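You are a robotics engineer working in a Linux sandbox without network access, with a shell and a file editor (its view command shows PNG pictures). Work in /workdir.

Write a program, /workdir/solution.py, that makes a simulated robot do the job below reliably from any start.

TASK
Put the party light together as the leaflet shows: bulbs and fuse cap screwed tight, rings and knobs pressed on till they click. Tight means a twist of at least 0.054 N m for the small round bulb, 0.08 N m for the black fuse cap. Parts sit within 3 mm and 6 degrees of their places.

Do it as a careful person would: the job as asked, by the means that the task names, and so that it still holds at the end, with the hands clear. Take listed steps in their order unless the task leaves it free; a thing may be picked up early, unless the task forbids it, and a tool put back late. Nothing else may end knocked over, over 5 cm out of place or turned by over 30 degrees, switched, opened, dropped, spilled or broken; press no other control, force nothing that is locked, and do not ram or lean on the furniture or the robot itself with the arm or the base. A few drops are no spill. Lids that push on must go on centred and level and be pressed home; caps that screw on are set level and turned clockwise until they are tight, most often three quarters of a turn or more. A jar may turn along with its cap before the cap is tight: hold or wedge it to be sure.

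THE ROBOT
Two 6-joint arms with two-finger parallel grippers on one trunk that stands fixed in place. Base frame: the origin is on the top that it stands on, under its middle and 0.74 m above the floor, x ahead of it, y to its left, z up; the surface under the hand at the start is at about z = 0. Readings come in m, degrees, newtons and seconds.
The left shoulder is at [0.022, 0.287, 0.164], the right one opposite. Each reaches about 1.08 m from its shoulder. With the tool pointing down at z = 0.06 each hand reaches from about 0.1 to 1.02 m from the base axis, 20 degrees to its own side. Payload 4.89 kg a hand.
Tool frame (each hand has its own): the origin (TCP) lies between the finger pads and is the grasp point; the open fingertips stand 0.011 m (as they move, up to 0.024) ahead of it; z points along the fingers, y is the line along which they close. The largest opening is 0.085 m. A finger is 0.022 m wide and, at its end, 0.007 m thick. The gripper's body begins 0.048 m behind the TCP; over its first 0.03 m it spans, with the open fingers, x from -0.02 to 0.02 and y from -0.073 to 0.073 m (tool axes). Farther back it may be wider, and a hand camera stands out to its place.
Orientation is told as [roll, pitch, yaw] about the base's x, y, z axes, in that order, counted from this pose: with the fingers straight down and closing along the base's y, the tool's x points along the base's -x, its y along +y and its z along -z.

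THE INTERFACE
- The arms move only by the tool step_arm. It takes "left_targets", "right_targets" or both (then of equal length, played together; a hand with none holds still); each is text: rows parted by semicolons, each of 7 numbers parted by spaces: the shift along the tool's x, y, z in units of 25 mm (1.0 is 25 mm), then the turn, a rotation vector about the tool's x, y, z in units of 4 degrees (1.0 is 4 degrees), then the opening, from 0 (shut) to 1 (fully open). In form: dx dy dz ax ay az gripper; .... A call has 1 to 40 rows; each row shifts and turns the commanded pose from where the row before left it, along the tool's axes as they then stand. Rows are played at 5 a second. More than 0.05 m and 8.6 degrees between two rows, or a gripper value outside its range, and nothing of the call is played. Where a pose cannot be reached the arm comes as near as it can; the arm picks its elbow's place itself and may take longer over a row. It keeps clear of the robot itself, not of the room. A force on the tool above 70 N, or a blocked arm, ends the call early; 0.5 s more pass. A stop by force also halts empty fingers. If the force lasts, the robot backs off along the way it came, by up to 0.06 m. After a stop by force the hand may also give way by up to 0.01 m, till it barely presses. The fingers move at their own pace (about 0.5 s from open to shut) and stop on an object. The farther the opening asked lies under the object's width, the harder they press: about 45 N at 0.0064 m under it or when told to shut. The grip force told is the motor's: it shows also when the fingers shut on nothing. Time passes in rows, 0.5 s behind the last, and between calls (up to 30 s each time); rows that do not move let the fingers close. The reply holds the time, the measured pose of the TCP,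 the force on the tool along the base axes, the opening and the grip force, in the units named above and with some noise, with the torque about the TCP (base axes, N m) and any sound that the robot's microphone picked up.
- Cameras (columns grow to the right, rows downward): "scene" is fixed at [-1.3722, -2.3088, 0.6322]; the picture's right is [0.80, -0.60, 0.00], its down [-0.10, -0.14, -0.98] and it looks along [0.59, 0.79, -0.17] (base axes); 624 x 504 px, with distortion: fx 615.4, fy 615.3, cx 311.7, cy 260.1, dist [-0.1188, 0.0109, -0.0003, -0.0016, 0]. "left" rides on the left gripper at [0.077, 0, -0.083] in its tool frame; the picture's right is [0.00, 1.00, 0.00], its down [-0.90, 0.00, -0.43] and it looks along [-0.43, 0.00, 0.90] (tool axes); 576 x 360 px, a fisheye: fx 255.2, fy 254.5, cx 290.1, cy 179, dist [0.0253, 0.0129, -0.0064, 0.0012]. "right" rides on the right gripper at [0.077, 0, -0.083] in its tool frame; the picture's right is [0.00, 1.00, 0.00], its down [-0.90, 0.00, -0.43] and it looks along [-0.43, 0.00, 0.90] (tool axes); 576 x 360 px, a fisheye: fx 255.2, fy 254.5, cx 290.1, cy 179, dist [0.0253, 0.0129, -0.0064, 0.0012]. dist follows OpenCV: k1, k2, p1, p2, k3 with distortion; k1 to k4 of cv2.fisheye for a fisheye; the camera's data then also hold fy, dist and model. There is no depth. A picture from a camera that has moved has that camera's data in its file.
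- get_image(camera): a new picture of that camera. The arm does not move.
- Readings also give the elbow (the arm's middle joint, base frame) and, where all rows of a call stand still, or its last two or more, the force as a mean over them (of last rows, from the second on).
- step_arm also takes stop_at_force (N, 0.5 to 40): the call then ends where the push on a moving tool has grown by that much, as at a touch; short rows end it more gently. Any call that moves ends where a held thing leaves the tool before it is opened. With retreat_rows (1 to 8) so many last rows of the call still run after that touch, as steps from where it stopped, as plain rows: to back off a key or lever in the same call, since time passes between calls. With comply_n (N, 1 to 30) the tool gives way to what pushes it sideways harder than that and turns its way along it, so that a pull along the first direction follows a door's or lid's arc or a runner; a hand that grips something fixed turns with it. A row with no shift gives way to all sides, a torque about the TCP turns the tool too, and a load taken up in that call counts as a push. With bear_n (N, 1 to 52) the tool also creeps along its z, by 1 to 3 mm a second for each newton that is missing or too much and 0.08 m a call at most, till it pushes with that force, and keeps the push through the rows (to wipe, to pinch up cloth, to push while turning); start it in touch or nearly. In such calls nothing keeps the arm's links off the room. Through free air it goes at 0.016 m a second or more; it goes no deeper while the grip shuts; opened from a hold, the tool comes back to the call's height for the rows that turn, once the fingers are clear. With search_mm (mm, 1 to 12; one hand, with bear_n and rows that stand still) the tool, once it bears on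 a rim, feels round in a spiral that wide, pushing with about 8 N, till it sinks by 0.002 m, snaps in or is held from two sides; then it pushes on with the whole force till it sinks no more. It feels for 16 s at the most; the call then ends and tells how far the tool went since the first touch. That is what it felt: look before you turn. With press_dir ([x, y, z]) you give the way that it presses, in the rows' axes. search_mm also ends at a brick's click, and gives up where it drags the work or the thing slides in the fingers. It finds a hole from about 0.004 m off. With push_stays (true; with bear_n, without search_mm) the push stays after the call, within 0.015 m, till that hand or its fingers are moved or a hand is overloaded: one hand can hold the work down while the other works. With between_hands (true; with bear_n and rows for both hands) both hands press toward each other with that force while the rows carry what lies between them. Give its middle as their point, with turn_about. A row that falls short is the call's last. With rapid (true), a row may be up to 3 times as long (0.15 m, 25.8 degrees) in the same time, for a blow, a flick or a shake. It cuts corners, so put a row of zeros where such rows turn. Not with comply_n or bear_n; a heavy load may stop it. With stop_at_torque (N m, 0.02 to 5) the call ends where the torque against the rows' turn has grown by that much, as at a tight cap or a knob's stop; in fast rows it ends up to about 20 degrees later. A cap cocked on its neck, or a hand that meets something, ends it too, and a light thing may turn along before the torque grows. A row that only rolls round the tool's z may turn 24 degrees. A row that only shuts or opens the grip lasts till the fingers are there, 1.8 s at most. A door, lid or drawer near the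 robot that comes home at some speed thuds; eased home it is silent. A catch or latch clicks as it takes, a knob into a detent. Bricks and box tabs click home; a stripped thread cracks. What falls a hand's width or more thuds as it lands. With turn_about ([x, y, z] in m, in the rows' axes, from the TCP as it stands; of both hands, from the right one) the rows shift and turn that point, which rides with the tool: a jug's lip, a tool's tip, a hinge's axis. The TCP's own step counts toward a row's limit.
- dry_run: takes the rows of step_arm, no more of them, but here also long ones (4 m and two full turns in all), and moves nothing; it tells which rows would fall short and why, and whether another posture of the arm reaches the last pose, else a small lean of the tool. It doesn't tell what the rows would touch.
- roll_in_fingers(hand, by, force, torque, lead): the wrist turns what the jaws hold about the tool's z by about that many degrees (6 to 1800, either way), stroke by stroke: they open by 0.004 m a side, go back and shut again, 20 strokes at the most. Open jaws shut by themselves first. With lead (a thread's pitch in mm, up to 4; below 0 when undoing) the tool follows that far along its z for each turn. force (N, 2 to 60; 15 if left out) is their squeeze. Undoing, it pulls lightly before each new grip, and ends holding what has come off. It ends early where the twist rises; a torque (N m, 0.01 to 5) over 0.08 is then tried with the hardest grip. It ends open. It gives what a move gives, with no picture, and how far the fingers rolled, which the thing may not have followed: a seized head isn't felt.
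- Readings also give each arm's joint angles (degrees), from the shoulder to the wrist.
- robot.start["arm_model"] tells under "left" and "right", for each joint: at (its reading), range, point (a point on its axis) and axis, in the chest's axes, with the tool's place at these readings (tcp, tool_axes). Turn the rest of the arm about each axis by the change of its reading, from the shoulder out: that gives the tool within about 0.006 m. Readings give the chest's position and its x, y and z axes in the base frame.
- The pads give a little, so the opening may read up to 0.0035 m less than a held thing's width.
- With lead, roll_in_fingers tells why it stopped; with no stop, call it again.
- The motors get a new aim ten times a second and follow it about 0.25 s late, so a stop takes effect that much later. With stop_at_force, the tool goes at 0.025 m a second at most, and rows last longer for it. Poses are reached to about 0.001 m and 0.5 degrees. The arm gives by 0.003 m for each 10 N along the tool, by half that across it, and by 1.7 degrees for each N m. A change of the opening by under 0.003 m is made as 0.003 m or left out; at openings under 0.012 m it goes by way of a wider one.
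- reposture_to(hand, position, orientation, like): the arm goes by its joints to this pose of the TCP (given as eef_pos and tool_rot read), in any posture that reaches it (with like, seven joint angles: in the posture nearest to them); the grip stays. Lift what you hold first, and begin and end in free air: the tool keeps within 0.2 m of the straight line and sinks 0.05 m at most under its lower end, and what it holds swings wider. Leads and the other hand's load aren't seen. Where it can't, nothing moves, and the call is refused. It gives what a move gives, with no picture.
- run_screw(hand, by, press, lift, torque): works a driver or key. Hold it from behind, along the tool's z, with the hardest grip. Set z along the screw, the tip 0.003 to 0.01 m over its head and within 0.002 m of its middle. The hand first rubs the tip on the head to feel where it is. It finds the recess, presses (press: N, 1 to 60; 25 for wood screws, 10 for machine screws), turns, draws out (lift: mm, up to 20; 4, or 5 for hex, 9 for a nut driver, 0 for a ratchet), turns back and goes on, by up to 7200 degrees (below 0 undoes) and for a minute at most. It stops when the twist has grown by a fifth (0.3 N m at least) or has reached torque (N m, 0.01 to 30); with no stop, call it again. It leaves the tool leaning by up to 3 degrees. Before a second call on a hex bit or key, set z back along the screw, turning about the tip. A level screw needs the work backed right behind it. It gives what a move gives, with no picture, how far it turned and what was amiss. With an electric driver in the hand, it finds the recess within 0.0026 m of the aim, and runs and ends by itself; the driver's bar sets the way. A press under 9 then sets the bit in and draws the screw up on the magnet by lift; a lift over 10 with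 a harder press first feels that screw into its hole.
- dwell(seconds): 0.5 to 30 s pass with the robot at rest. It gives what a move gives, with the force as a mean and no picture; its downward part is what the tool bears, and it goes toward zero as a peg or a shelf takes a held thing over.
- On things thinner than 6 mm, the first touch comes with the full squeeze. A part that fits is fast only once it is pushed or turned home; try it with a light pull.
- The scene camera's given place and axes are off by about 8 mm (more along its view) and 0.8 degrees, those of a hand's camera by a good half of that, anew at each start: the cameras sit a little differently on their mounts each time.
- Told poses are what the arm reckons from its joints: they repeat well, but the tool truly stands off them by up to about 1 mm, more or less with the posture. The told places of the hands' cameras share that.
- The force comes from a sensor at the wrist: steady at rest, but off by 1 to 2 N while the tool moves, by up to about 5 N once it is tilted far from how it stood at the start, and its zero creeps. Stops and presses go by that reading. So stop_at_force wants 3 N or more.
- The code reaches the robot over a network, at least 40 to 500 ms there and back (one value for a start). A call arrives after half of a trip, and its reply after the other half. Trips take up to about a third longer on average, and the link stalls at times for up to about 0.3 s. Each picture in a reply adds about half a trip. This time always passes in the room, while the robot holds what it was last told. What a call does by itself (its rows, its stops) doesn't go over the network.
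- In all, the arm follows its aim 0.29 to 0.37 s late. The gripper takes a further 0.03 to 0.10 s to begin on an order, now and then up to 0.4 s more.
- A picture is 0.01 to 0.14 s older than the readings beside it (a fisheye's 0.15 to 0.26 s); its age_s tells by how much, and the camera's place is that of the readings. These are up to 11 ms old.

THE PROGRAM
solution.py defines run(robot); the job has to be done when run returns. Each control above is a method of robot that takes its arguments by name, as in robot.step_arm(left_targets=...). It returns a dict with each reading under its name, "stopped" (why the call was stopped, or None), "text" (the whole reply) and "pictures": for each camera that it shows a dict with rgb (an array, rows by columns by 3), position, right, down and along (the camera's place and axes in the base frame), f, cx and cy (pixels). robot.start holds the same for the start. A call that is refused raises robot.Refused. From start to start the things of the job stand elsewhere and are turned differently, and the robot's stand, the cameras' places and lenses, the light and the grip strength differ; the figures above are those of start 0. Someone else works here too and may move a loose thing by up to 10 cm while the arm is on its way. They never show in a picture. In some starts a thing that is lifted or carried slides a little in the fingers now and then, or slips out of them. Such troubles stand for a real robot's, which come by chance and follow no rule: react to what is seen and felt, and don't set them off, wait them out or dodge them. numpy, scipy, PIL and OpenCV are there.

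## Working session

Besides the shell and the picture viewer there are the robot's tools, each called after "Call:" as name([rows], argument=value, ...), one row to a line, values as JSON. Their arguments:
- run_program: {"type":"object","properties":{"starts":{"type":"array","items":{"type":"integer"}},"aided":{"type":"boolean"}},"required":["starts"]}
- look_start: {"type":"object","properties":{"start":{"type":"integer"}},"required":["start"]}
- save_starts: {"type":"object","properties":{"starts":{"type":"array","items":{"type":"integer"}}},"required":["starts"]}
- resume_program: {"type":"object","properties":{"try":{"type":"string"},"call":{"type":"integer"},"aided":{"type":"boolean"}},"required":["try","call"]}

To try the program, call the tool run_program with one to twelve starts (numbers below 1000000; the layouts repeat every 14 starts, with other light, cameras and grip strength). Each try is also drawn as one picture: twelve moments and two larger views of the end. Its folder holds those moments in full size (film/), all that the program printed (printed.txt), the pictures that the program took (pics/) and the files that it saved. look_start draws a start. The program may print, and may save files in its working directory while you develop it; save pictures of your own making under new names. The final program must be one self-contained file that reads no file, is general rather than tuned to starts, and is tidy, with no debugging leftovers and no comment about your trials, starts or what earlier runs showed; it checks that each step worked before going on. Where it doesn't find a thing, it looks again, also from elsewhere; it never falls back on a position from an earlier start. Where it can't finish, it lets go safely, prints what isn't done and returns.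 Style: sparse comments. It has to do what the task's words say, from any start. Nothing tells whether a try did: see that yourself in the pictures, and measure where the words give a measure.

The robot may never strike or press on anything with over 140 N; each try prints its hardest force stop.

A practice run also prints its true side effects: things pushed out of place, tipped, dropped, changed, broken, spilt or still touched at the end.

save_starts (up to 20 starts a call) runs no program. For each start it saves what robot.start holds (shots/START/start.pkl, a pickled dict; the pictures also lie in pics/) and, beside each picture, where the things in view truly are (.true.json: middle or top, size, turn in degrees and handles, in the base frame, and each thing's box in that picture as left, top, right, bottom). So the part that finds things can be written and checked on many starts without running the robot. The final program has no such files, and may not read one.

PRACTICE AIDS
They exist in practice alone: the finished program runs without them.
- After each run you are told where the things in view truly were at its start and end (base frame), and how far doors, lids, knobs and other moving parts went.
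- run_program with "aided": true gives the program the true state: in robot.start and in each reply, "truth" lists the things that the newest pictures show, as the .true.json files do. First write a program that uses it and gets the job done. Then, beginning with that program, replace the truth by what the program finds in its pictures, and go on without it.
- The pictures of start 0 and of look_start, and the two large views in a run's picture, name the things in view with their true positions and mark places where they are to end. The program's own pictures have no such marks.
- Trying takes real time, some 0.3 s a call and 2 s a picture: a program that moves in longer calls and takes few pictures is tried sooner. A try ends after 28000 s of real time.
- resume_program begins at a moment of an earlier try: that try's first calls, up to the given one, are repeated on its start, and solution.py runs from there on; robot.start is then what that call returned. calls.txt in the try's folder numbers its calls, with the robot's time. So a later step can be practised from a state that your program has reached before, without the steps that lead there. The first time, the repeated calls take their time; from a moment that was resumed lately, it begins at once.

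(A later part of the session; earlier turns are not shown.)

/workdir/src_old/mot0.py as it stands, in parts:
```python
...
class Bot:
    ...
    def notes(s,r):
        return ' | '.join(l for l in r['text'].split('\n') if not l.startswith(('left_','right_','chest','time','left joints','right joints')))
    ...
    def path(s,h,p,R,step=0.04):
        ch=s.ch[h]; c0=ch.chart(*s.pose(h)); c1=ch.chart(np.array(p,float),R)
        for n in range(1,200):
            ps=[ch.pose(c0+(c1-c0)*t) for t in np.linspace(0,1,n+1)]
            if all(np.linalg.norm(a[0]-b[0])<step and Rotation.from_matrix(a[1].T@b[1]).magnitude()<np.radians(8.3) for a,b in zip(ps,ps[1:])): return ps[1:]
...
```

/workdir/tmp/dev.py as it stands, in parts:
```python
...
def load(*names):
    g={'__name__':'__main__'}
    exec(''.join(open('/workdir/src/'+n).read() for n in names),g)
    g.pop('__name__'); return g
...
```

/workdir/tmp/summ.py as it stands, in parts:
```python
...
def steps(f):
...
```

```bash
cd /workdir && awk '/^== bulb red/{p=1} p' runs/028_start143/notes.txt | cut -c1-300 | head -16; grep -n "^## 13[2-9]\|^## 14[0-2]" -A8 runs/028_start143/log.txt | grep "##\|left_eef\|left_tool\|left joints\|left_joint\|right_eef" | cut -c1-170 | head -50; cat src/kin.py
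```

```text
== bulb red t=323.1 call 131
take bulb [0.205 0.149 0.012] left (0, 40)
   pic 52 take
   glance [(array([ 0.5, -0.1]), np.float64(0.8))]
   pic 53 take
   confirm [-0.1 -0.3] 0.3 0.82 0.79
   grip 0.0243 28.4
   pic 54 grasp
   pic 55 sight
   case [-0.   0.5  1.7  0.9] 0.95
   seat (45,)
   pic 56 sight
   case [0.2 0.2 1.5 1.9] 0.97
   [147 step] stopped in row 6 (left hand): the force on the tool changed by as much as was asked; the commanded pose now lies on the row's line, as far along as the tool got
   down 5.8 [-0.9  0.9  0.5]
   [148 step] the left tool went since the first touch: [-0.0006, -0.0007, -0.0039] | stopped in row 3 (left hand): it sank and bears again, or is held from two sides; the commanded pose is now the measured one
1934:## 132 step_arm {'left_targets': '8706;0.00000 0.00000 0.00000 0.00000 0.00000 0.00000 0.48706'}
1936-left_eef_pos: [0.2004, 0.1413, 0.125]
1937-left_tool_rot: [0.0, 40.2, -125.2]
1957:## 133 get_image {'camera': 'left'}
1959:## 134 step_arm {'left_targets': '8706;0.00000 0.00000 0.00000 0.00000 0.00000 0.00000 0.48706', 'stop_at_force': 10}
1961-left_eef_pos: [0.2004, 0.1415, 0.0663]
1962-left_tool_rot: [0.4, 39.8, -127.5]
1982:## 135 get_image {'camera': 'left'}
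1984:## 136 step_arm {'left_targets': '8706;0.00000 0.00000 0.00000 0.00000 0.00000 0.00000 0.48706'}
1986-left_eef_pos: [0.2005, 0.1414, 0.0582]
1987-left_tool_rot: [0.0, 40.2, -127.8]
2007:## 137 step_arm {'left_targets': '8706;0.00000 0.00000 0.00000 0.00000 0.00000 0.00000 0.48706', 'stop_at_force': 6}
2009-left_eef_pos: [0.2005, 0.1413, 0.0279]
2010-left_tool_rot: [-0.1, 40.2, -127.2]
2030:## 138 step_arm {'left_targets': '0.00000 0.00000 0.00000 0.00000 0.00000 0.00000 0.22824'}
2032-left_eef_pos: [0.2005, 0.1414, 0.0279]
2033-left_tool_rot: [-0.1, 40.2, -127.3]
2053:## 139 get_image {'camera': 'left'}
2055:## 140 step_arm {'left_targets': '2824;0.00000 0.00000 0.00000 0.00000 0.00000 0.00000 0.22824'}
2057-left_eef_pos: [0.2009, 0.1418, 0.0579]
2058-left_tool_rot: [-0.1, 40.2, -127.3]
2078:## 141 step_arm {'left_targets': '2824;0.00000 0.00000 0.00000 0.00000 0.00000 0.00000 0.22824'}
2080-left_eef_pos: [0.2005, 0.1419, 0.1247]
2081-left_tool_rot: [0.1, 40.1, -127.3]
2101:## 142 step_arm {'left_targets': '2824;0.00000 0.00000 0.00000 0.00000 0.00000 0.00000 0.22824'}
2103-left_eef_pos: [0.346, 0.1741, 0.1581]
2104-left_tool_rot: [-0.2, -36.8, 44.7]
from collections import Counter
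from copy import copy
from dataclasses import dataclass, replace
from functools import cached_property
from itertools import islice, product

import numpy as np
import cv2
from scipy import ndimage
from scipy.optimize import least_squares
from scipy.spatial.transform import Rotation

MM = 0.001
UP = np.array([0.0, 0.0, 1.0])
HANDS = ("left", "right")
TOOL_DOWN = np.diag([-1.0, 1.0, -1.0])
CAMERA = np.array([0.077, 0.0, -0.083])
CAMERA_AXES = np.array([[0.0, -0.903, -0.4297], [1.0, 0.0, 0.0], [0.0, -0.4297, 0.903]])
SPHERE = np.array([[np.cos(2.4 * i) * np.sqrt(1 - z * z), np.sin(2.4 * i) * np.sqrt(1 - z * z), z]
                   for i, z in enumerate(np.linspace(-0.98, 0.98, 60))])
# The trunk's mast as capsules: ends, ends, radii.
MAST = (np.array([[0.0, 0.0, 0.0], [0.01, 0.0, 0.085], [0.012, 0.0, 0.1]]),
        np.array([[0.0, 0.0, 0.025], [-0.08, 0.0, 0.085], [-0.175, 0.0, 0.78]]),
        np.array([0.045, 0.032, 0.024]))


def unit(v):
    v = np.asarray(v, float)
    return v / (np.linalg.norm(v, axis=-1, keepdims=True) + 1e-12)


def heading(deg):
    return np.array([np.cos(np.radians(deg)), np.sin(np.radians(deg)), 0.0])


def azimuth(v):
    return np.degrees(np.arctan2(v[1], v[0]))


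def turn(axis, deg):
    return cv2.Rodrigues(np.asarray(axis, float) * np.radians(deg))[0]


def tool_axes(yaw, pitch=0.0):
    """Fingers down, closing level; a positive pitch lifts the camera's side."""
    return turn(UP, yaw) @ turn([0, 1, 0], pitch) @ TOOL_DOWN


def point(xy, z):
    return np.array([xy[0], xy[1], z])


def tip_reach(width):
    """How far the fingertips stand ahead of the TCP at this opening."""
    return np.sqrt(0.0575**2 - (width / 2 - 0.0057) ** 2) - 0.033


def hand_blocks(width):
    """Convex pieces of the gripper, as corners in the tool frame."""
    y, z = width / 2, tip_reach(width)
    pieces = [(0.012, [(y - 0.0005, z), (y + 0.009, z), (y + 0.014, z - 0.04), (y - 0.0005, z - 0.04)]),
              (0.02, [(y, z - 0.038), (y + 0.014, z - 0.036), (0.03, -0.1), (0.007, -0.085)]),
              (0.014, [(y + 0.005, z - 0.036), (y + 0.029, z - 0.048), (y + 0.03, z - 0.06), (0.05, -0.1), (0.03, -0.1)])]
    blocks = [np.array([[s * half, side * a, b] for s in (-1, 1) for a, b in outline])
              for half, outline in pieces for side in (-1, 1)]
    return blocks + [np.array([[s * 0.03, a, b] for s in (-1, 1) for a in (-0.04, 0.04) for b in (-0.1, -0.064)])]


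def joined(*capsules):
    return tuple(np.concatenate([c[i] for c in capsules]) for i in range(3))


class Chain:
    """Kinematics of one arm. The left arm is the mirror image of the right one."""

    SHOULDER, UPPER, FORE, SIDE, WRIST, TOOL = 0.164, 0.425, 0.392, 0.134, 0.1, 0.242

    def __init__(self, hand, model):
        self.flip = np.array([1.0, -1.0 if hand == "left" else 1.0, 1.0])
        self.base = point(model["point"][0], 0.0)

    def chart(self, p, R):
        """Pose as (swing, reach, height, wrist pitch, wrist yaw, roll)."""
        p, x, z = (p - self.base) * self.flip, R[:, 0] * self.flip, R[:, 2] * self.flip
        w = p - self.TOOL * z
        swing = azimuth(w) - np.degrees(np.arcsin(min(self.SIDE / np.hypot(w[0], w[1]), 1.0)))
        u, v = heading(swing), heading(swing + 90)
        a = unit(np.cross(z, v))
        angles = np.degrees([np.arctan2(-a[2], a @ u), np.arccos(z @ v), np.arctan2(np.cross(-a, x) @ z, -a @ x)])
        return np.array([swing, p @ u, p[2], *angles])

    def frames(self, c):
        u, v = heading(c[0]), heading(c[0] + 90)
        pitch, yaw, roll = np.radians(c[3:])
        a = np.cos(pitch) * u - np.sin(pitch) * UP
        z = np.cos(yaw) * v - np.sin(yaw) * (np.sin(pitch) * u + np.cos(pitch) * UP)
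        x = -a * np.cos(roll) - np.cross(z, a) * np.sin(roll)
        p = c[1] * u + c[2] * UP + (self.SIDE + self.TOOL * np.cos(yaw)) * v
        return u, v, a, x, z, p

    def pose(self, c):
        x, z, p = [q * self.flip for q in self.frames(c)[3:]]
        return self.base + p, np.column_stack([x, np.cross(z, x), z])

    def links(self, c):
        """Capsules (ends, ends, radii) of the arm, and whether its joints can take the pose."""
        u, v, a, _, z, p = self.frames(c)
        w3 = p - self.TOOL * z
        w2 = w3 - self.WRIST * a
        s = self.SHOULDER * UP
        out, rise = w2 @ u, w2[2] - self.SHOULDER
        cos = (out**2 + rise**2 - self.UPPER**2 - self.FORE**2) / (2 * self.UPPER * self.FORE)
        bend = np.arccos(np.clip(cos, -1, 1))
        lean = np.arctan2(out, rise) - np.arctan2(self.FORE * np.sin(bend), self.UPPER + self.FORE * np.cos(bend))
        q = np.array([c[0], np.degrees(lean), np.degrees(bend), np.degrees(lean + bend) - c[3], c[4], c[5]])
        allowed = (q > [-165, -90, 18, -60, 25, -170]).all() and (q < [165, 107, 158, 268, 155, 170]).all()
        e = s + self.UPPER * (np.sin(lean) * u + np.cos(lean) * UP)
        w1 = w2 - 0.127 * v
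        parts = [(0.02 * UP, 0.03 * UP, 0.076), (0.06 * UP, s + 0.02 * UP, 0.06), (s, s + 0.158 * v, 0.06),
                 (s + 0.138 * v, e + 0.138 * v, 0.052), (e + 0.027 * v, e + 0.147 * v, 0.057),
                 (e + 0.007 * v, w1, 0.04), (w1 - 0.02 * v, w2, 0.04), (w2 - 0.012 * a, w3 + 0.01 * a, 0.04),
                 (w3 - 0.02 * z, w3 + 0.06 * z, 0.04)]
        ends = [self.base + np.array([part[i] for part in parts]) * self.flip for i in (0, 1)]
        return (*ends, np.array([part[2] for part in parts])), allowed
```

View /workdir/runs/028_start146/film.png

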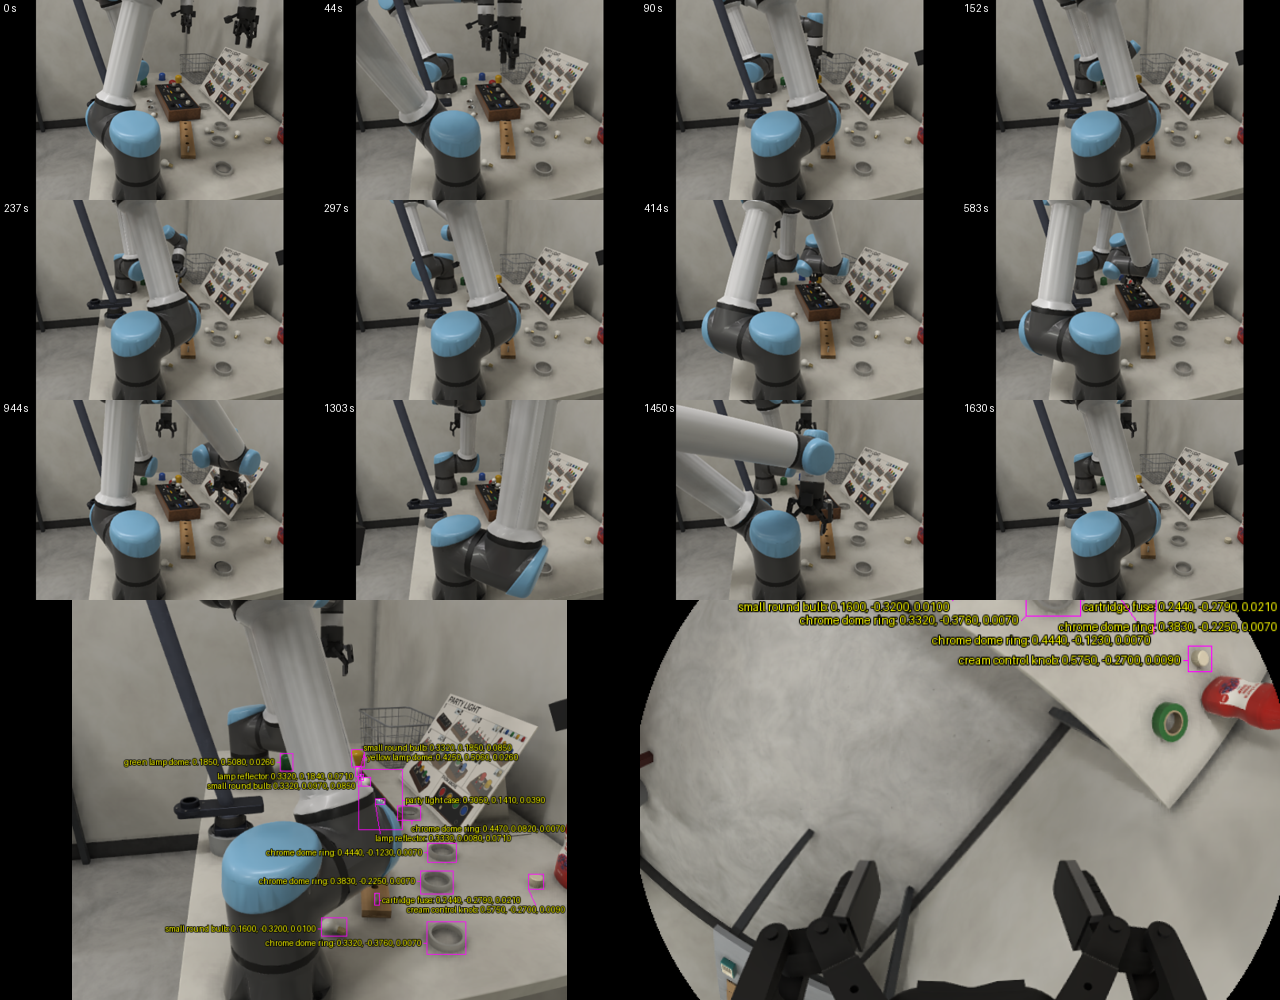

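```bash
cd /workdir && awk '/^== bulb red/{p=1} p' runs/028_start143/notes.txt | cut -c1-260 | sed -n 16,48p | grep -v "pic "; python3 - <<'E'
import re
t=open('/workdir/runs/028_start143/log.txt').read().split('## ')
for b in t[145:166]:
    L=b.split('\n')
    g=lambda k:[l.split(':',1)[1] for l in L if l.startswith(k)]
    if 'get_image' in L[0]: continue
    print(L[0][:14], L[0][-60:], g('left_eef'), g('left_tool_rot'), g('left_wrist_force'), g('left_gripper_w'))
E
```

```text
   [148 step] the left tool went since the first touch: [-0.0006, -0.0007, -0.0039] | stopped in row 3 (left hand): it sank and bears again, or is held from two sides; the commanded pose is now the measured one
   felt 1.9 [-0.2  0.8  0.4]
   [149 step] the left tool went since the first touch: [0.0001, -0.0001, 0.0] | stopped in row 3 (left hand): it sank and bears again, or is held from two sides; the commanded pose is now the measured one
   felt 1.9 [-0.9  2.2  0.3]
   [150 step] the left tool went since the first touch: [-0.0031, 0.0013, 0.0005]
   felt 2.7 [ 6.9 -3.7 -0.9]
   case [0.1 0.3 1.6 1. ] 0.95
   [154 step] stopped in row 6 (left hand): the force on the tool changed by as much as was asked; the commanded pose now lies on the row's line, as far along as the tool got
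   down 5.9 [-0.7  0.9 -0.1]
   [155 step] the left tool went since the first touch: [-0.0008, -0.0003, -0.0039] | stopped in row 3 (left hand): it sank and bears again, or is held from two sides; the commanded pose is now the measured one
   felt 2.2 [-1.6  2.1  0.7]
   [156 step] the left tool went since the first touch: [-0.0026, -0.001, 0.0013]
   felt 3.6 [ 5.4  1.5 -2. ]
   [157 step] the left tool went since the first touch: [0.002, 0.0014, -0.0005] | stopped in row 3 (left hand): it sank and bears again, or is held from two sides; the commanded pose is now the measured one
   felt 2.9 [0.6 0.3 0.2]
   case [-0.5  0.7  1.6  2.2] 0.95
   [161 step] stopped in row 6 (left hand): the force on the tool changed by as much as was asked; the commanded pose now lies on the row's line, as far along as the tool got
   down 6.3 [-0.8  1.7  0.4]
   [162 step] the left tool went since the first touch: [-0.0008, -0.0002, -0.0037] | stopped in row 3 (left hand): it sank and bears again, or is held from two sides; the commanded pose is now the measured one
   felt 2.8 [-0.1  1.7  1.5]
   [163 step] the left tool went since the first touch: [-0.0009, 0.0005, -0.0001] | stopped in row 3 (left hand): it sank and bears again, or is held from two sides; the commanded pose is now the measured one
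   felt 2.6 [-0.2 -0.2  0.5]
   [164 step] the left tool went since the first touch: [0.0003, -0.0015, -0.0003] | stopped in row 3 (left hand): it sank and bears again, or is held from two sides; the commanded pose is now the measured one
   felt 2.4 [-0.8  2.1  1.3]
   lay down at [0.31  0.339 0.028] axis [0.01 0.97 0.22] tool [-0.   -0.65 -0.76]
   [169 step] stopped in row 13 (left hand): the force on the tool changed by as much as was asked; the commanded pose now lies on the row's line, as far along as the tool got
take bulb [0.31  0.33  0.012] left (0, 40)
   glance [(array([-1. , -0.5]), np.float64(0.87))]
   confirm [0.  0.1] 0.2 0.87 0.81
146 step_arm { 24;0.00000 0.00000 0.00000 0.00000 0.00000 0.00000 0.22824'} [' [0.346, 0.1751, 0.1212]'] [' [-0.2, -36.8, 45.2]'] [' [-1.0, 1.1, 0.3]'] [' 0.0243']
147 step_arm { .00000 0.00000 0.00000 0.00000 0.22824', 'stop_at_force': 3} [' [0.3459, 0.1747, 0.1177]'] [' [-0.2, -36.7, 45.2]'] [' [-0.9, 0.9, 0.5]'] [' 0.0243']
148 step_arm { t64(0.0027987192872713507), np.float64(0.8017707595521539)]} [' [0.3454, 0.1741, 0.1137]'] [' [-0.3, -37.1, 45.9]'] [' [-0.2, 0.8, 0.4]'] [' 0.0243']
149 step_arm { at64(0.004176120603850447), np.float64(0.7975729957420761)]} [' [0.3455, 0.1739, 0.1137]'] [' [-0.1, -37.1, 46.1]'] [' [-0.9, 2.2, 0.3]'] [' 0.0243']
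150 step_arm { at64(0.001392045855163282), np.float64(0.7975827140357445)]} [' [0.3422, 0.1753, 0.1144]'] [' [-0.3, -37.8, 42.5]'] [' [6.9, -3.7, -0.9]'] [' 0.0243']
151 step_arm { 24;0.00000 0.00000 0.00000 0.00000 0.00000 0.00000 0.22824'} [' [0.341, 0.1758, 0.1256]'] [' [0.6, -37.8, 42.5]'] [' [-0.7, 1.5, -0.9]'] [' 0.0243']
153 step_arm { 24;0.00000 0.00000 0.00000 0.00000 0.00000 0.00000 0.22824'} [' [0.3453, 0.1754, 0.1216]'] [' [-0.1, -36.7, 44.9]'] [' [-0.9, 0.9, -0.4]'] [' 0.0243']
154 step_arm { .00000 0.00000 0.00000 0.00000 0.22824', 'stop_at_force': 3} [' [0.3453, 0.1751, 0.1178]'] [' [-0.1, -36.7, 44.9]'] [' [-0.7, 0.9, -0.1]'] [' 0.0243']
155 step_arm { at64(0.0013993617749850362), np.float64(0.801774423069924)]} [' [0.3444, 0.175, 0.1141]'] [' [0.7, -36.9, 44.3]'] [' [-1.6, 2.1, 0.7]'] [' 0.0243']
156 step_arm { t64(-0.009769748140671136), np.float64(0.7996249777494964)]} [' [0.3419, 0.1736, 0.1153]'] [' [1.0, -37.5, 42.7]'] [' [5.4, 1.5, -2.0]'] [' 0.0243']
157 step_arm { t64(-0.013845924943139132), np.float64(0.7932325087348158)]} [' [0.344, 0.1751, 0.1148]'] [' [1.9, -36.9, 46.8]'] [' [0.6, 0.3, 0.2]'] [' 0.0243']
158 step_arm { 24;0.00000 0.00000 0.00000 0.00000 0.00000 0.00000 0.22824'} [' [0.3436, 0.1751, 0.1265]'] [' [2.0, -36.8, 46.8]'] [' [-0.8, 1.1, -0.4]'] [' 0.0243']
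160 step_arm { 24;0.00000 0.00000 0.00000 0.00000 0.00000 0.00000 0.22824'} [' [0.3442, 0.1755, 0.1213]'] [' [-0.1, -36.7, 44.9]'] [' [-0.6, 1.1, 0.2]'] [' 0.0243']
161 step_arm { .00000 0.00000 0.00000 0.00000 0.22824', 'stop_at_force': 3} [' [0.3444, 0.1754, 0.1182]'] [' [-0.1, -36.7, 44.9]'] [' [-0.8, 1.7, 0.4]'] [' 0.0243']
162 step_arm { at64(0.0013993617749850362), np.float64(0.801774423069924)]} [' [0.3435, 0.1754, 0.1146]'] [' [0.7, -37.4, 45.3]'] [' [-0.1, 1.7, 1.5]'] [' 0.0243']
163 step_arm { t64(-0.009705364082613771), np.float64(0.7943553331025457)]} [' [0.3427, 0.1756, 0.1144]'] [' [1.5, -37.1, 47.3]'] [' [-0.2, -0.2, 0.5]'] [' 0.0243']
164 step_arm { at64(-0.02087831327604836), np.float64(0.7973106167329231)]} [' [0.3429, 0.1741, 0.1138]'] [' [1.7, -38.8, 49.1]'] [' [-0.8, 2.1, 1.3]'] [' 0.0243']
165 step_arm { 24;0.00000 0.00000 0.00000 0.00000 0.00000 0.00000 0.22824'} [' [0.3427, 0.1741, 0.1257]'] [' [1.6, -38.7, 49.2]'] [' [-0.8, 1.1, 0.0]'] [' 0.0243']
```

```bash
cd /workdir && cat src/case.py && for d in runs/028*; do echo $d; grep "^calibration" $d/notes.txt | head -4 | sed 's/  */ /g'; done
```

```text
COLOURS = ("red", "yellow", "green", "blue")
HUES = {"red": 0.0, "yellow": 47.0, "green": 138.0, "blue": 220.0}
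PANEL_Z = 0.058
LAMP_X = dict(zip(COLOURS, (-0.132, -0.044, 0.044, 0.132)))
LAMP_Y, BAR_Y = 0.028, -0.0105
SHAFTS = ((-0.132, -0.046), (-0.06, -0.046))
HOLDER = (0.132, -0.046)


def level_grid(low, high, cell, z):
    x, y = np.meshgrid(np.arange(low[0], high[0], cell), np.arange(low[1], high[1], cell), indexing="ij")
    return np.stack([x, y, np.full_like(x, z)], -1).astype(np.float32)


def hue_mask(rgb, colour, least=0.35, spread=24):
    hsv = cv2.cvtColor(np.asarray(rgb, np.float32) / 255, cv2.COLOR_RGB2HSV)
    return (np.abs((hsv[..., 0] - HUES[colour] + 180) % 360 - 180) < spread) & (hsv[..., 1] > least) & (hsv[..., 2] > 0.1)


def rectangle(x, y, half_x, half_y, spacing):
    """Points and anticlockwise tangents on a level rectangle, corners left out."""
    points, tangents = [], []
    for out, reach, half in (((0, -1), half_y, half_x), ((1, 0), half_x, half_y),
                             ((0, 1), half_y, half_x), ((-1, 0), half_x, half_y)):
        out, along = np.array([*out, 0.0]), np.array([-out[1], out[0], 0.0])
        for t in np.linspace(-1, 1, 2 + int(2 * half / spacing)) * (half - 0.002):
            points.append(np.array([x, y, 0.0]) + reach * out + t * along)
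            tangents.append(along)
    return np.array(points), np.array(tangents)


def panel_edges():
    shapes = [rectangle(x, BAR_Y, 0.018, 0.0035, 0.003) for x in LAMP_X.values()] + [rectangle(0, 0, 0.174, 0.069, 0.012)]
    signs = [np.full(len(shape[0]), 1.0 if i == 4 else -1.0) for i, shape in enumerate(shapes)]
    return np.vstack([s[0] for s in shapes]), np.vstack([s[1] for s in shapes]), np.concatenate(signs)


PANEL_EDGES = panel_edges()


def on_case(case, x, y, z=0.0):
    """A point of the panel in the base frame; case is (x, y, z, yaw in radians) of the panel's middle."""
    return case[:3] + turn(UP, np.degrees(case[3])) @ [x, y, z]


def panel_outline(view, case):
    points, tangents, signs = PANEL_EDGES
    R = turn(UP, np.degrees(case[3]))
    return case[:3] + points @ R.T, tangents @ R.T, signs, np.ones(len(signs), bool)


def colour_bars(view):
    """The coloured marks of the panel that this picture shows: (colour, pixel)."""
    cell = 0.001
    grid = level_grid(view.p - 0.36, view.p + 0.36, cell, PANEL_Z)
    rgb, sharp = view.plan_view(grid)
    bright = rgb.max(-1)
    ground = cv2.morphologyEx(bright, cv2.MORPH_OPEN, np.ones((15, 15)))
    raised = (bright > 1.3 * ground + 8) & (sharp > 0.2)
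    bars = []
    for colour in COLOURS:
        marks = (hue_mask(rgb, colour, 0.25) & raised).astype(np.uint8)
        for contour in cv2.findContours(marks, cv2.RETR_EXTERNAL, cv2.CHAIN_APPROX_SIMPLE)[0]:
            (column, row), sides, _ = cv2.minAreaRect(contour)
            if 30 < max(sides) < 45 and 3.5 < min(sides) < 12 and cv2.contourArea(contour) > 0.65 * np.prod(sides):
                bars.append((colour, view.project(grid[0, 0] + cell * np.array([row, column, 0]))))
    return bars


def find_case(views):
    """Rough pose of the case from its coloured marks, with the marks that agree; None if it isn't seen."""
    marks = [(view, colour, pixel) for view in views for colour, pixel in colour_bars(view)]
    places = np.array([view.at_height(pixel, PANEL_Z) for view, _, pixel in marks])
    along = np.array([LAMP_X[colour] for _, colour, _ in marks])
    best = None, []
    for i, j in zip(*np.triu_indices(len(marks), 1)):
        if marks[i][0] is not marks[j][0] or along[i] == along[j]:
            continue
        step = (places[j] - places[i]) / (along[j] - along[i])
        if abs(np.linalg.norm(step) - 1) < 0.12:
            R = turn(UP, azimuth(step))
            case = np.append(places[i] - R @ [along[i], BAR_Y, 0], np.radians(azimuth(step)))
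            agree = [m for m, p, x in zip(marks, places, along) if np.linalg.norm(on_case(case, x, BAR_Y) - p) < 0.035]
            if len(agree) > len(best[1]):
                best = case, agree
    return best


def calibrate(views, mount):
    """Measures how the camera sits on its hand, and the case's pose, from pictures of the panel."""
    case, marks = find_case(views)
    if case is None:
        return None
    start = np.concatenate([mount, case])
    prior = np.array([0.01] * 3 + [0.015] * 3 + [1, 1, 0.0001, 1])

    def misses(x):
        for view in views:
            view.remount(x[:6])
        off = [view.project(on_case(x[6:], LAMP_X[colour], BAR_Y)) - pixel for view, colour, pixel in marks]
        return np.concatenate(off + [(x - start) / prior])

    def outline(view, x):
        view.remount(x[:6])
        return panel_outline(view, x[6:])

    x = least_squares(misses, start, loss="soft_l1", x_scale=MM).x
    misses(x)
    for view in views:
        view.mask()
    showing = [view for view in views if any(view is mark[0] for mark in marks)]
    x, agreement = fit_outline(showing, outline, x, (2.5, 1.5), prior)
    for view in views:
        view.remount(x[:6])
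    return x[:6], x[6:], agreement

runs/028_start140
calibration left [ 4.9 -2.8 -9.5 -3.5 -4.5 7.4 352.7 -6.7 58. -1593.4 862.8]
calibration right [ -4.9 4.4 3.6 1.5 7.7 -1.3 353.1 -7.2 58. -1592.9 852.2]
calibration left 16 [ 5.9 -3.1 -8.6 -4.2 -7.3 7.9 352.6 -6.6 57.4 -1594. 900. ]
calibration right 16 [ -3.8 3.6 3.5 -0.3 4.9 -0.8 353.2 -7.3 58.3 -1593.9 885.5]
runs/028_start141
calibration left [ -2.4 1. 6.5 -3.4 1.7 -2.3 229.2 138.3 58. 13.5 894.2]
calibration right [ -0.9 -3.4 4.3 -3.2 -3.1 -8.4 228.5 137. 58. 14.2 869.3]
calibration left 16 [ -1.5 0.2 7.2 -5.8 -0.9 -1.2 229.2 138.7 58. 12.4 897.6]
calibration right 16 [ -0.1 -4.5 5.2 -5.4 -4.6 -5.9 229.3 137.9 57. 12.4 881.6]
runs/028_start142
calibration left [ 1.8 1. 3.7 -0.9 -1.5 4.9 300.1 -57.5 58. -1558.3 863.7]
calibration right [ -0.4 -1.5 -5.8 1.5 -1. 5.2 300.6 -57.8 58. -1556. 840.5]
calibration left 16 [ 2.3 0. 5.1 -2.4 -3. 1.5 300.8 -57.2 57.3 -1555.2 889.9]
calibration right 16 [ 0.8 -1.7 -4.3 0.5 -4.2 6.2 300.7 -58.1 57.1 -1557.6 861.7]
runs/028_start143
calibration left [ -7.3 3.7 9.4 1.6 4.2 0.4 328.1 51.1 58. -1562.2 836.9]
calibration right [ -8.7 0.4 1.5 -6.7 -1.2 -7.5 326.6 51.6 58. -1560. 856.2]
calibration left 16 [ -6.6 3. 9.9 -0.3 2.3 1. 328. 51.1 58. -1563.1 867.9]
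calibration right 16 [ -7.7 -0.2 3.2 -8.3 -3.9 -3.6 327.6 51.3 56.5 -1564.1 884.2]
runs/028_start144
calibration left [ -8.9 1.8 12.3 -3.4 -2.7 1.7 305.2 139.3 58. -1572.2 889.1]
calibration right [ -1.1 -3.8 -1.4 10.3 -4.2 9.2 305.7 139.8 58. -1573.3 853.8]
calibration left 16 [ -8.1 1.2 12.5 -4.8 -4.9 1.3 305.3 139.5 58.4 -1571.4 905.5]
calibration right 16 [ -0.3 -4.7 -1.9 8.9 -6.1 7.7 305.4 140.1 58.4 -1571.7 895.7]
runs/028_start145
calibration left [ -5.1 -0.1 -1.8 -13.6 2.7 -0.1 279.4 129.8 58. -1577.6 815.4]
calibration right [ -2.6 1.8 -2.9 -2.7 -7.7 1.3 279. 129.6 58. -1576.8 866.3]
calibration left 16 [ -4. 0.2 -1.5 -12.2 -0.3 0.1 279.3 129.9 58. -1578. 865.2]
calibration right 16 [ -2. 0.9 -3.4 -4.6 -9.3 2.8 279.6 130. 58.6 -1578.6 894.7]
runs/028_start146
calibration left [ 1.5 0.6 2.8 -0.5 4.9 0.3 305.2 139.5 58. -1571.9 788.2]
calibration right [ 10.4 -1.5 -7.5 0. 3.7 -1.9 305.4 140.3 58. -1571.6 852.1]
calibration left 16 [ 2.5 -0.1 3. -1.9 2.5 0. 305.2 139.6 58. -1571.7 806.2]
calibration right 16 [ 10.8 -2.5 -7.1 -1.5 2.5 -3.5 305. 140.1 58. -1570.7 899.7]
```

```bash
cd /workdir && python3 - <<'E'
import glob,re,sys
sys.path.insert(0,'tmp')
from summ import steps
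for f in sorted(glob.glob('runs/028*/notes.txt')):
    print(f.split('/')[1])
    row=[]
    for st in steps(f):
        t='\n'.join(st)
        kind=st[0].split()[1]
        hand=re.findall(r'take .*\] (left|right)',t)
        cz=[float(m.split()[2]) for m in re.findall(r'case \[(.*?)\]',t)]
        seq=re.findall(r'(down|felt) (\S+)',t)
        row.append(f"{kind[:2]}{hand[-1][0].upper() if hand else ''}:"+'/'.join(v for _,v in seq[:5])+(f"({cz[1]:.1f})" if len(cz)>1 else ''))
    print('  ',' '.join(row))
E
```

```text
028_start140
   reL:-0.4(-1.1) reL:11.3/-0.5(-0.8) reL:11.4/-0.2(-1.0) reL:11.1/-0.2(-0.9) buL:3.1/-0.5(-0.3) buR:at/2.4/-0.5(0.2) buR:3.8/-0.2(0.0) buR:0.0(-0.2) doR:-0.4(-0.0) doL:-0.3(-0.9) doL:13.2/-0.5(-0.7) doL:-0.5(-1.0) riR:-0.8(0.0) riR:2.4(-0.0) riR:29.8/27.7/27.3/26.9/32.2(-0.0) riR:-0.5(-0.0) fuR:-0.3(-0.4) caR:0.6(-0.0) knR:8.1/-0.5(0.0) knR:8.5/-0.0(0.0)
028_start141
   reL:1.1(1.0) reL:1.1(1.2) reL:12.4/1.2(1.2) reL:14.0/0.7(1.0) buR:3.4/-0.1(0.2) buL:2.2/1.5(1.1) buR:4.5/0.3(0.8) buR:at/4.7/0.8(0.4) doL:1.5(1.3) doL:1.3(0.9) doL:0.8(1.0) doL:0.8(0.9) riR:2.5(0.6) riR:3.9(0.4) riR:33.8/1.5(0.5) riR:0.6(0.3) fuR:19.2/0.2(-0.0) caR:1.2(-1.5) knR:9.0/0.7(-0.1) knR:8.5/0.2(-0.0)
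028_start142
   reL:12.1/0.7(0.3) reL:12.7/0.6(0.1) reL:10.1/0.6(0.3) reL:12.8/1.1(0.3) buR:4.4/0.3(0.2) buR:at/5.0/0.3(0.6) buR:4.4/0.1(0.0) buR:at/4.5/0.4(0.0) doR:1.0(-0.0) doL:14.9/1.1(0.0) doL:0.7(0.1) doL:0.8(0.0) riR:0.6(-0.0) riR:3.6(0.0) riR:3.2(-0.2) riL:3.4(0.4) fuR:19.0/0.7(-0.4) caR:1.4(-0.0) knR:9.4/1.2(-0.8) knR:0.9(0.4)
028_start143
   reL:1.6(1.3) reL:1.5(1.3) reL:14.3/1.5(1.4) reL:9.5/1.6(1.2) buL:5.8/1.9/1.9/2.7/5.9(1.5)
028_start144
   reL:11.0/-0.1(-0.0) reL:10.6/-0.4(-0.0) reL:-0.4(-0.0) reL:3.8/-4.0(-0.3) buL:at/0.0(-0.1) buR:at/0.1(0.0) buR:2.4/-0.6(-0.1) buR:3.6/-0.3(-0.2) doL:-0.1(-0.0) doL:-0.4(-0.2) doL:-0.4(-0.0) doL:-0.7(-0.3) riR:1.6(-0.0) riR:-0.1(0.0) riR:-0.7(-0.0) riR:31.9/-0.4(-0.0) fuR:-0.8(-0.0) caR:0.5(-0.0) knR:8.1/-0.6(0.0) knR:-0.4(0.0)
028_start145
   reL:12.8/-0.6(-0.5) reL:11.4/-0.8(-0.6) reL:-0.6(-0.5) reL:-0.8(-0.8) buR:0.0(-0.0) buR:0.0(0.2) buL:-0.4(-0.0) buR:at/4.1/0.0(-0.0) doL:13.5/-0.4(-0.6) doL:-0.4(-0.5) doL:-0.7(-0.1) doL:-0.7(-0.6) riR:-0.6(0.0) riR:0.0(0.0) riR:-0.7(0.0) riL:0.0(-0.7) fuR:19.2/-0.5(-0.0) caR:0.1(-0.0) knR:7.9/-0.3(0.0) knR:7.7/-0.5(0.1)
028_start146
   reL:17.5/4.3/4.3/3.6/16.8(0.0) reL:0.1(0.2) reL:12.1/-0.0(0.2) reL:11.7/0.1(-0.0) buR:4.0/-0.4(0.2) buR:at/4.5/-0.3(-0.0) buR:-0.2(-0.1) bu:
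```

```bash
cd /workdir && awk '/^== bulb red/{p=1} p' runs/028_start143/notes.txt | cut -c1-330 | sed -n 49,58p | grep -v "pic "; python3 - <<'E'
import re
t=open('/workdir/runs/028_start143/log.txt').read().split('## ')
for b in t[170:189]:
    L=b.split('\n')
    g=lambda k:[l.split(':',1)[1] for l in L if l.startswith(k)]
    if 'get_image' in L[0]: continue
    print(L[0][:14], g('left_eef'), g('left_tool_rot'), g('left joints')+g('left_joint'), g('left_elbow'))
E
```

```text
   grip 0.0249 27.5
   [181 step] left hand out of reach, approached as far as the arm can: row 3 (row 3: the arm would meet the robot's body; short by 0.012 m and 0.0 degrees)
   dry left [ 42.43   0.38   0.11  -2.38 126.83  86.64] [-55.03   0.33   0.3   -0.03  89.97  -0.  ] left hand would fall short: row 1 (row 1: the arm would meet the robot's body; short by 0.024 m and 0.0 degrees; another posture of the arm reaches the last pose)
   dry left [ 41.08   0.37   0.11 -14.09 124.46  66.69] [-55.03   0.33   0.3   -0.03  89.97  -0.  ] left hand would fall short: row 1 (row 1: the arm would meet the robot's body; short by 0.024 m and 0.0 degrees; another posture of the arm reaches the last pose)
   dry left [ 41.99   0.38   0.11   8.43 126.06 104.74] [-55.03   0.33   0.3   -0.03  89.97  -0.  ] left hand would fall short: row 1 (row 1: the arm would meet the robot's body; short by 0.024 m and 0.0 degrees; another posture of the arm reaches the last pose)
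   dry left [ 37.23   0.37   0.11 -24.99 118.08  45.89] [-55.03   0.33   0.3   -0.03  89.97  -0.  ] left hand would fall short: row 1 (row 1: the arm would meet the robot's body; short by 0.024 m and 0.0 degrees; another posture of the arm reaches the last pose)
   dry left [ 40.25   0.38   0.11  17.39 123.07 120.45] [-55.03   0.33   0.3   -0.03  89.97  -0.  ] left hand would fall short: row 1 (row 1: the arm would meet the robot's body; short by 0.024 m and 0.0 degrees; another posture of the arm reaches the last pose)
   dry left [ 37.58   0.39   0.11  24.31 118.66 133.88] [-55.03   0.33   0.3   -0.03  89.97  -0.  ] left hand would fall short: row 1 (row 1: the arm would meet the robot's body; short by 0.024 m and 0.0 degrees; another posture of the arm reaches the last pose)
   dry left [ 30.15   0.36   0.11 -33.15 107.22  24.99] [-55.03   0.33   0.3   -0.03  89.97  -0.  ] left hand would fall short: row 1 (row 1: the arm would meet the robot's body; short by 0.024 m and 0.0 degrees; another posture of the arm reaches the last pose)
170 step_arm { [' [0.31, 0.3392, 0.0275]'] [' [0.5, 40.2, 90.2]'] [' [30.0, -140.0]', ' [-47.4, -12.9, 0.0, 155.9, 110.8, 64.4, 35.1]'] [' [0.0009, 0.3451, 0.5781]']
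171 step_arm { [' [0.31, 0.3392, 0.1178]'] [' [0.5, 40.2, 90.2]'] [' [210.0, -140.0]', ' [-47.4, -29.3, 0.0, 146.4, 85.0, 64.4, 35.1]'] [' [-0.0761, 0.2622, 0.535]']
172 step_arm { [' [0.3097, 0.338, 0.1253]'] [' [-0.2, 40.2, 89.8]'] [' [210.0, -140.0]', ' [-47.5, -30.6, 0.0, 145.8, 83.3, 64.1, 34.8]'] [' [-0.0809, 0.2563, 0.53]']
174 step_arm { [' [0.309, 0.338, 0.0665]'] [' [0.1, 40.1, 92.9]'] [' [30.0, -130.0]', ' [-49.0, -24.3, 0.0, 153.5, 97.9, 63.6, 36.3]'] [' [-0.0501, 0.2831, 0.551]']
176 step_arm { [' [0.3089, 0.3379, 0.0583]'] [' [0.1, 40.1, 92.9]'] [' [30.0, -130.0]', ' [-49.0, -22.8, 0.0, 154.4, 100.3, 63.6, 36.3]'] [' [-0.0431, 0.2911, 0.5561]']
177 step_arm { [' [0.3088, 0.3382, 0.0287]'] [' [0.1, 40.1, 92.9]'] [' [30.0, -130.0]', ' [-49.0, -15.6, 0.0, 157.3, 110.4, 63.6, 36.3]'] [' [-0.0101, 0.3291, 0.5729]']
178 step_arm { [' [0.3088, 0.3382, 0.0287]'] [' [0.1, 40.1, 92.9]'] [' [30.0, -130.0]', ' [-49.0, -15.6, 0.0, 157.3, 110.4, 63.6, 36.3]'] [' [-0.0101, 0.3291, 0.5729]']
180 step_arm { [' [0.3086, 0.3377, 0.0581]'] [' [0.1, 40.1, 92.9]'] [' [30.0, -130.0]', ' [-49.0, -22.8, 0.0, 154.4, 100.3, 63.6, 36.3]'] [' [-0.0431, 0.2912, 0.5563]']
181 step_arm { [' [0.3083, 0.3376, 0.0958]'] [' [0.1, 40.1, 92.9]'] [' [40.0, -130.0]', ' [-49.0, -29.3, 0.0, 150.3, 89.6, 63.6, 36.3]'] [' [-0.071, 0.258, 0.5349]']
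182 step_arm { [' [0.3083, 0.3376, 0.0956]'] [' [0.1, 40.1, 92.9]'] [' [40.0, -130.0]', ' [-49.0, -29.3, 0.0, 150.3, 89.6, 63.6, 36.3]'] [' [-0.071, 0.258, 0.5349]']
183 step_arm { [' [0.3083, 0.3375, 0.0956]'] [' [0.1, 40.1, 92.8]'] [' [-49.0, -29.3, 0.0, 150.3, 89.7, 63.6, 36.3]'] [' [-0.071, 0.258, 0.5349]']
184 step_arm { [' [0.3083, 0.3376, 0.0957]'] [' [0.1, 40.1, 92.9]'] [' [-49.0, -29.3, 0.0, 150.3, 89.7, 63.6, 36.3]'] [' [-0.071, 0.258, 0.5349]']
185 step_arm { [' [0.3083, 0.3376, 0.0957]'] [' [0.1, 40.1, 92.9]'] [' [-49.0, -29.3, 0.0, 150.3, 89.7, 63.6, 36.3]'] [' [-0.071, 0.258, 0.5349]']
186 step_arm { [' [0.3083, 0.3376, 0.0956]'] [' [0.1, 40.1, 92.9]'] [' [40.0, -130.0]', ' [-49.0, -29.3, 0.0, 150.3, 89.7, 63.6, 36.3]'] [' [-0.071, 0.258, 0.5349]']
187 step_arm { [' [0.3083, 0.3376, 0.0956]'] [' [0.1, 40.1, 92.9]'] [' [40.0, -130.0]', ' [-49.0, -29.3, 0.0, 150.3, 89.7, 63.6, 36.3]'] [' [-0.071, 0.258, 0.5349]']
188 step_arm { [' [0.3083, 0.3376, 0.0956]'] [' [0.1, 40.1, 92.9]'] [' [40.0, -130.0]', ' [-49.0, -29.3, 0.0, 150.3, 89.7, 63.6, 36.3]'] [' [-0.071, 0.258, 0.5349]']
```

```bash
cd /workdir && cat src/lab.py tmp/rv.py tmp/data.py; ls shots | tr '\n' ' '; cat tmp/t10.py
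```

```text
import glob, types
def kept(run):
    out = []
    with open(glob.glob(f'/workdir/runs/{run}*/views.pkl')[0], 'rb') as f:
        while True:
            try: out.append(pickle.load(f))
            except EOFError: return out
def old_view(k):
    p = dict(k['picture']); p['rgb'] = cv2.imdecode(p['rgb'], 1)
    return View(p, k['tcp'], k['mount'], k['width'], k['capsules'])
def restore(robot, run, pic, mapped=True):
    K = kept(run); k = K[pic]
    model = pickle.load(open(f'/workdir/shots/{int(run.split("start")[1]) % 14}/start.pkl', 'rb'))['arm_model']
    class Proxy:
        start = {**robot.start, 'arm_model': model}
        def __getattr__(self, n): return getattr(robot, n)
    job = Job(Proxy())
    mounts = {q['hand']: q['mount'] for q in K[:pic + 1] + K[22:40]}
    job.world.case = K[22]['case']
    if mapped:
        V = [old_view({**q, 'mount': mounts[q['hand']]}) for q in K[:22]]
        job.world.map_table(V)
    job.world.case = k['case']
    job.world.parts = [Part(*p) for p in k['parts']]
    n = STEPS.index(tuple(k['step'])) if k['step'] else 0
    for kind, spot, _ in STEPS[:n]: job.world.stacks[spot].append((SHAPES[kind].radius, FITS[kind].rest + SHAPES[kind].top))
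    for arm in job.arms:
        arm.mount = mounts[arm.hand]; arm.opening = arm.width; arm.parked = arm.hand != k['hand']
    arm = next(a for a in job.arms if a.hand == k['hand'])
    if k['held']:
        arm.held = Part(*k['held']); arm.opening = arm.held.shape.width - SQUEEZE
    STEP[:] = k['step']
    return job, arm, n
from dev import *
import warnings; warnings.simplefilter('ignore')
G=load('kin.py','view.py','case.py','parts.py','find.py','space.py','arm.py','world.py','plan.py','job.py'); globals().update(G)
G['note']=lambda *a:None
def kept(run):
    out=[]
    with open(glob.glob(f'/workdir/runs/{run}*/views.pkl')[0],'rb') as f:
        while True:
            try: out.append(pickle.load(f))
            except EOFError: return out
def view(k):
    p=dict(k['picture']); p['rgb']=cv2.imdecode(p['rgb'],1)
    return View(p,k['tcp'],k['mount'],k['width'],k['capsules'])
def held(k): return k['held'] and Part(*k['held']).carried(k['pose'])
def crop(v,p,parts=(),half=70,sc=2,label=''):
    u=v.project(p); x0,y0=int(u[0]-half),int(u[1]-half)
    im=cv2.getRectSubPix(np.clip(v.soft,0,255).astype(np.uint8)[...,::-1].copy(),(2*half,2*half),(x0+half-0.5,y0+half-0.5)); im=cv2.resize(im,None,fx=sc,fy=sc,interpolation=cv2.INTER_CUBIC)
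    for q,col in zip(parts,((0,255,0),(0,0,255),(255,0,255))):
        pts,_,sh=q.outline(v.p)[:3]
        for w in v.project(pts[sh]): cv2.circle(im,(int(round((w[0]-x0+.5)*sc-.5)),int(round((w[1]-y0+.5)*sc-.5))),0,col,-1)
    cv2.putText(im,label,(2,12),0,0.4,(0,255,255)); return im
def sheet(out,cols,f='m1.png'):
    out=out+[out[0]*0]*(-len(out)%cols)
    cv2.imwrite(f,np.vstack([np.hstack(out[i:i+cols]) for i in range(0,len(out),cols)]))
from rv import *
NAMES = dict(reflector='reflector', bulb='bulb', dome='lamp dome', ring='dome ring', fuse='cartridge fuse', cap='fuse cap', knob='knob')
def truth_of(k,kind):
    tr=k.get('truth') or []
    if isinstance(tr,dict): tr=tr.get('things',[])
    return [t for t in tr if NAMES[kind] in t['name']]
def runs(pat='022'): return [d.split('/')[-1] for d in sorted(glob.glob(f'/workdir/runs/{pat}*'))]
def takes(pat='022'):
    """(run, glance, confirm, gripped or None, part as gripped)"""
    for r in runs(pat):
        K=kept(r)
        for i,k in enumerate(K):
            if k['stage']=='gripped' and K[i-1]['stage']=='confirm': yield r,K[i-2],K[i-1],k,held(k)
0 1 10 11 12 13 2 3 4 5 6 7 8 9 from t9 import *
out=[]
for r in runs(sys.argv[1]):
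    K=kept(r); job,V=mapped(K); W=job.world
    col=np.clip(blend(V,level_grid(ROOM_LOW[:2],ROOM_HIGH[:2],VOXEL/2,0.0))[0]*190,0,255).astype(np.uint8)[...,::-1]
    h=cv2.resize(W.filled.sum(-1).astype(np.float32)*VOXEL,col.shape[1::-1],interpolation=cv2.INTER_NEAREST)
    im=col.copy(); cm=cv2.applyColorMap((h/0.33*255).clip(0,255).astype(np.uint8),cv2.COLORMAP_JET); im[h>0]=(0.55*cm+0.45*col)[h>0]
    im=np.ascontiguousarray(im[::-1,::-1]); cv2.putText(im,r,(2,210),0,0.4,(0,255,255)); out.append(im)
    lab,n=ndimage.label(W.filled)
    print(r,[(tuple(np.round(VOXELS[lab==i].mean(0)[:2].astype(float),2).tolist()),round(float((lab==i).sum()*VOXEL**3*1000),2),round(float(VOXELS[lab==i][:,2].max()),2)) for i in range(1,n+1)])
    del K,V
sheet(out,3)
```

Call:
save_starts(starts=[146])

```text
shots/146: start.pkl, pics/000_scene.true.json, pics/000_right.true.json, pics/000_left.true.json
```

```bash
cd /workdir && python3 - <<'E'
import pickle,glob,json,numpy as np
for s in list(range(14))+[146]:
    st=pickle.load(open(f'shots/{s}/start.pkl','rb'))
    m=st['arm_model']
    print(s,np.round(m['left']['point'][0],3),np.round(m['right']['point'][0],3),np.round(st['chest position'],3) if 'chest position' in st else '')
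E
grep -o "small round bulb middle \[[^]]*\]" runs/028_start143/*.txt | head -3; cat tmp/t9.py | head -30
```

```text
0 [0.06 0.42 0.  ] [ 0.06 -0.42  0.  ] [-0.    -0.     0.164]
1 [0.06 0.42 0.  ] [ 0.06 -0.42  0.  ] [-0.     0.     0.164]
2 [0.06 0.42 0.  ] [ 0.06 -0.42  0.  ] [-0.     0.     0.164]
3 [0.06 0.42 0.  ] [ 0.06 -0.42  0.  ] [-0.     0.     0.164]
4 [0.06 0.42 0.  ] [ 0.06 -0.42  0.  ] [-0.     0.     0.164]
5 [0.06 0.42 0.  ] [ 0.06 -0.42  0.  ] [0.    0.    0.164]
6 [0.06 0.42 0.  ] [ 0.06 -0.42  0.  ] [0.    0.    0.164]
7 [0.06 0.42 0.  ] [ 0.06 -0.42  0.  ] [ 0.    -0.     0.164]
8 [0.06 0.42 0.  ] [ 0.06 -0.42  0.  ] [0.    0.    0.164]
9 [0.06 0.42 0.  ] [ 0.06 -0.42  0.  ] [-0.    -0.     0.164]
10 [0.06 0.42 0.  ] [ 0.06 -0.42  0.  ] [-0.    -0.     0.164]
11 [0.06 0.42 0.  ] [ 0.06 -0.42  0.  ] [ 0.    -0.     0.164]
12 [0.06 0.42 0.  ] [ 0.06 -0.42  0.  ] [0.    0.    0.164]
13 [0.06 0.42 0.  ] [ 0.06 -0.42  0.  ] [0.    0.    0.164]
146 [0.06 0.42 0.  ] [ 0.06 -0.42  0.  ] [-0.     0.     0.164]
from data import *
import types,time
N=dict(reflector=4,bulb=4,dome=4,ring=4,cap=1,knob=2,fuse=1)
st=pickle.load(open('/workdir/shots/0/start.pkl','rb'))
def mapped(K):
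    job=Job(types.SimpleNamespace(start=st))
    V=[view(k) for k in K[:22]]
    for h in HANDS:
        vs=[v for v,k in zip(V,K) if k['hand']==h]; m=next((k['mount'] for k in K[22:] if k['hand']==h))
        for v in vs: v.remount(m)
    job.world.case=K[22]['case']; job.world.map_table(V); return job,V
if __name__=='__main__':
  for r in runs(sys.argv[1]):
    K=kept(r); t0=time.time(); job,V=mapped(K); W=job.world
    line=f'{r} %.0fs doubts {len(W.doubts)} '%(time.time()-t0)
    true=[]
    for k in K:
        if k['held'] and not any(q[0]==k['step'] for q in true): true.append((k['step'],held(k)))
    for kind,n in N.items():
        P=sorted([p for p in W.parts if p.kind==kind],key=lambda p:-p.score)
        line+=f' {kind[:4]}:'+' '.join(('|' if i==n else '')+('(%.2f,%.2f)'%tuple(p.p[:2]) if p.score<SURE or i>=n else '')+'%d'%(p.score*100) for i,p in enumerate(P))+(' MISSING' if len(P)<n else '')
    for s,p in true:
        if not any(q.kind==p.kind and np.linalg.norm((q.p-p.p)[:2])<0.012 for q in W.parts):
            d=[np.linalg.norm(xy-p.p[:2]) for xy in W.doubts]
            line+=f' [{p.kind}({p.p[0]:.2f},{p.p[1]:.2f}) doubt {np.argmin(d)} {min(d):.2f}]'
    print(line,flush=True)
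```

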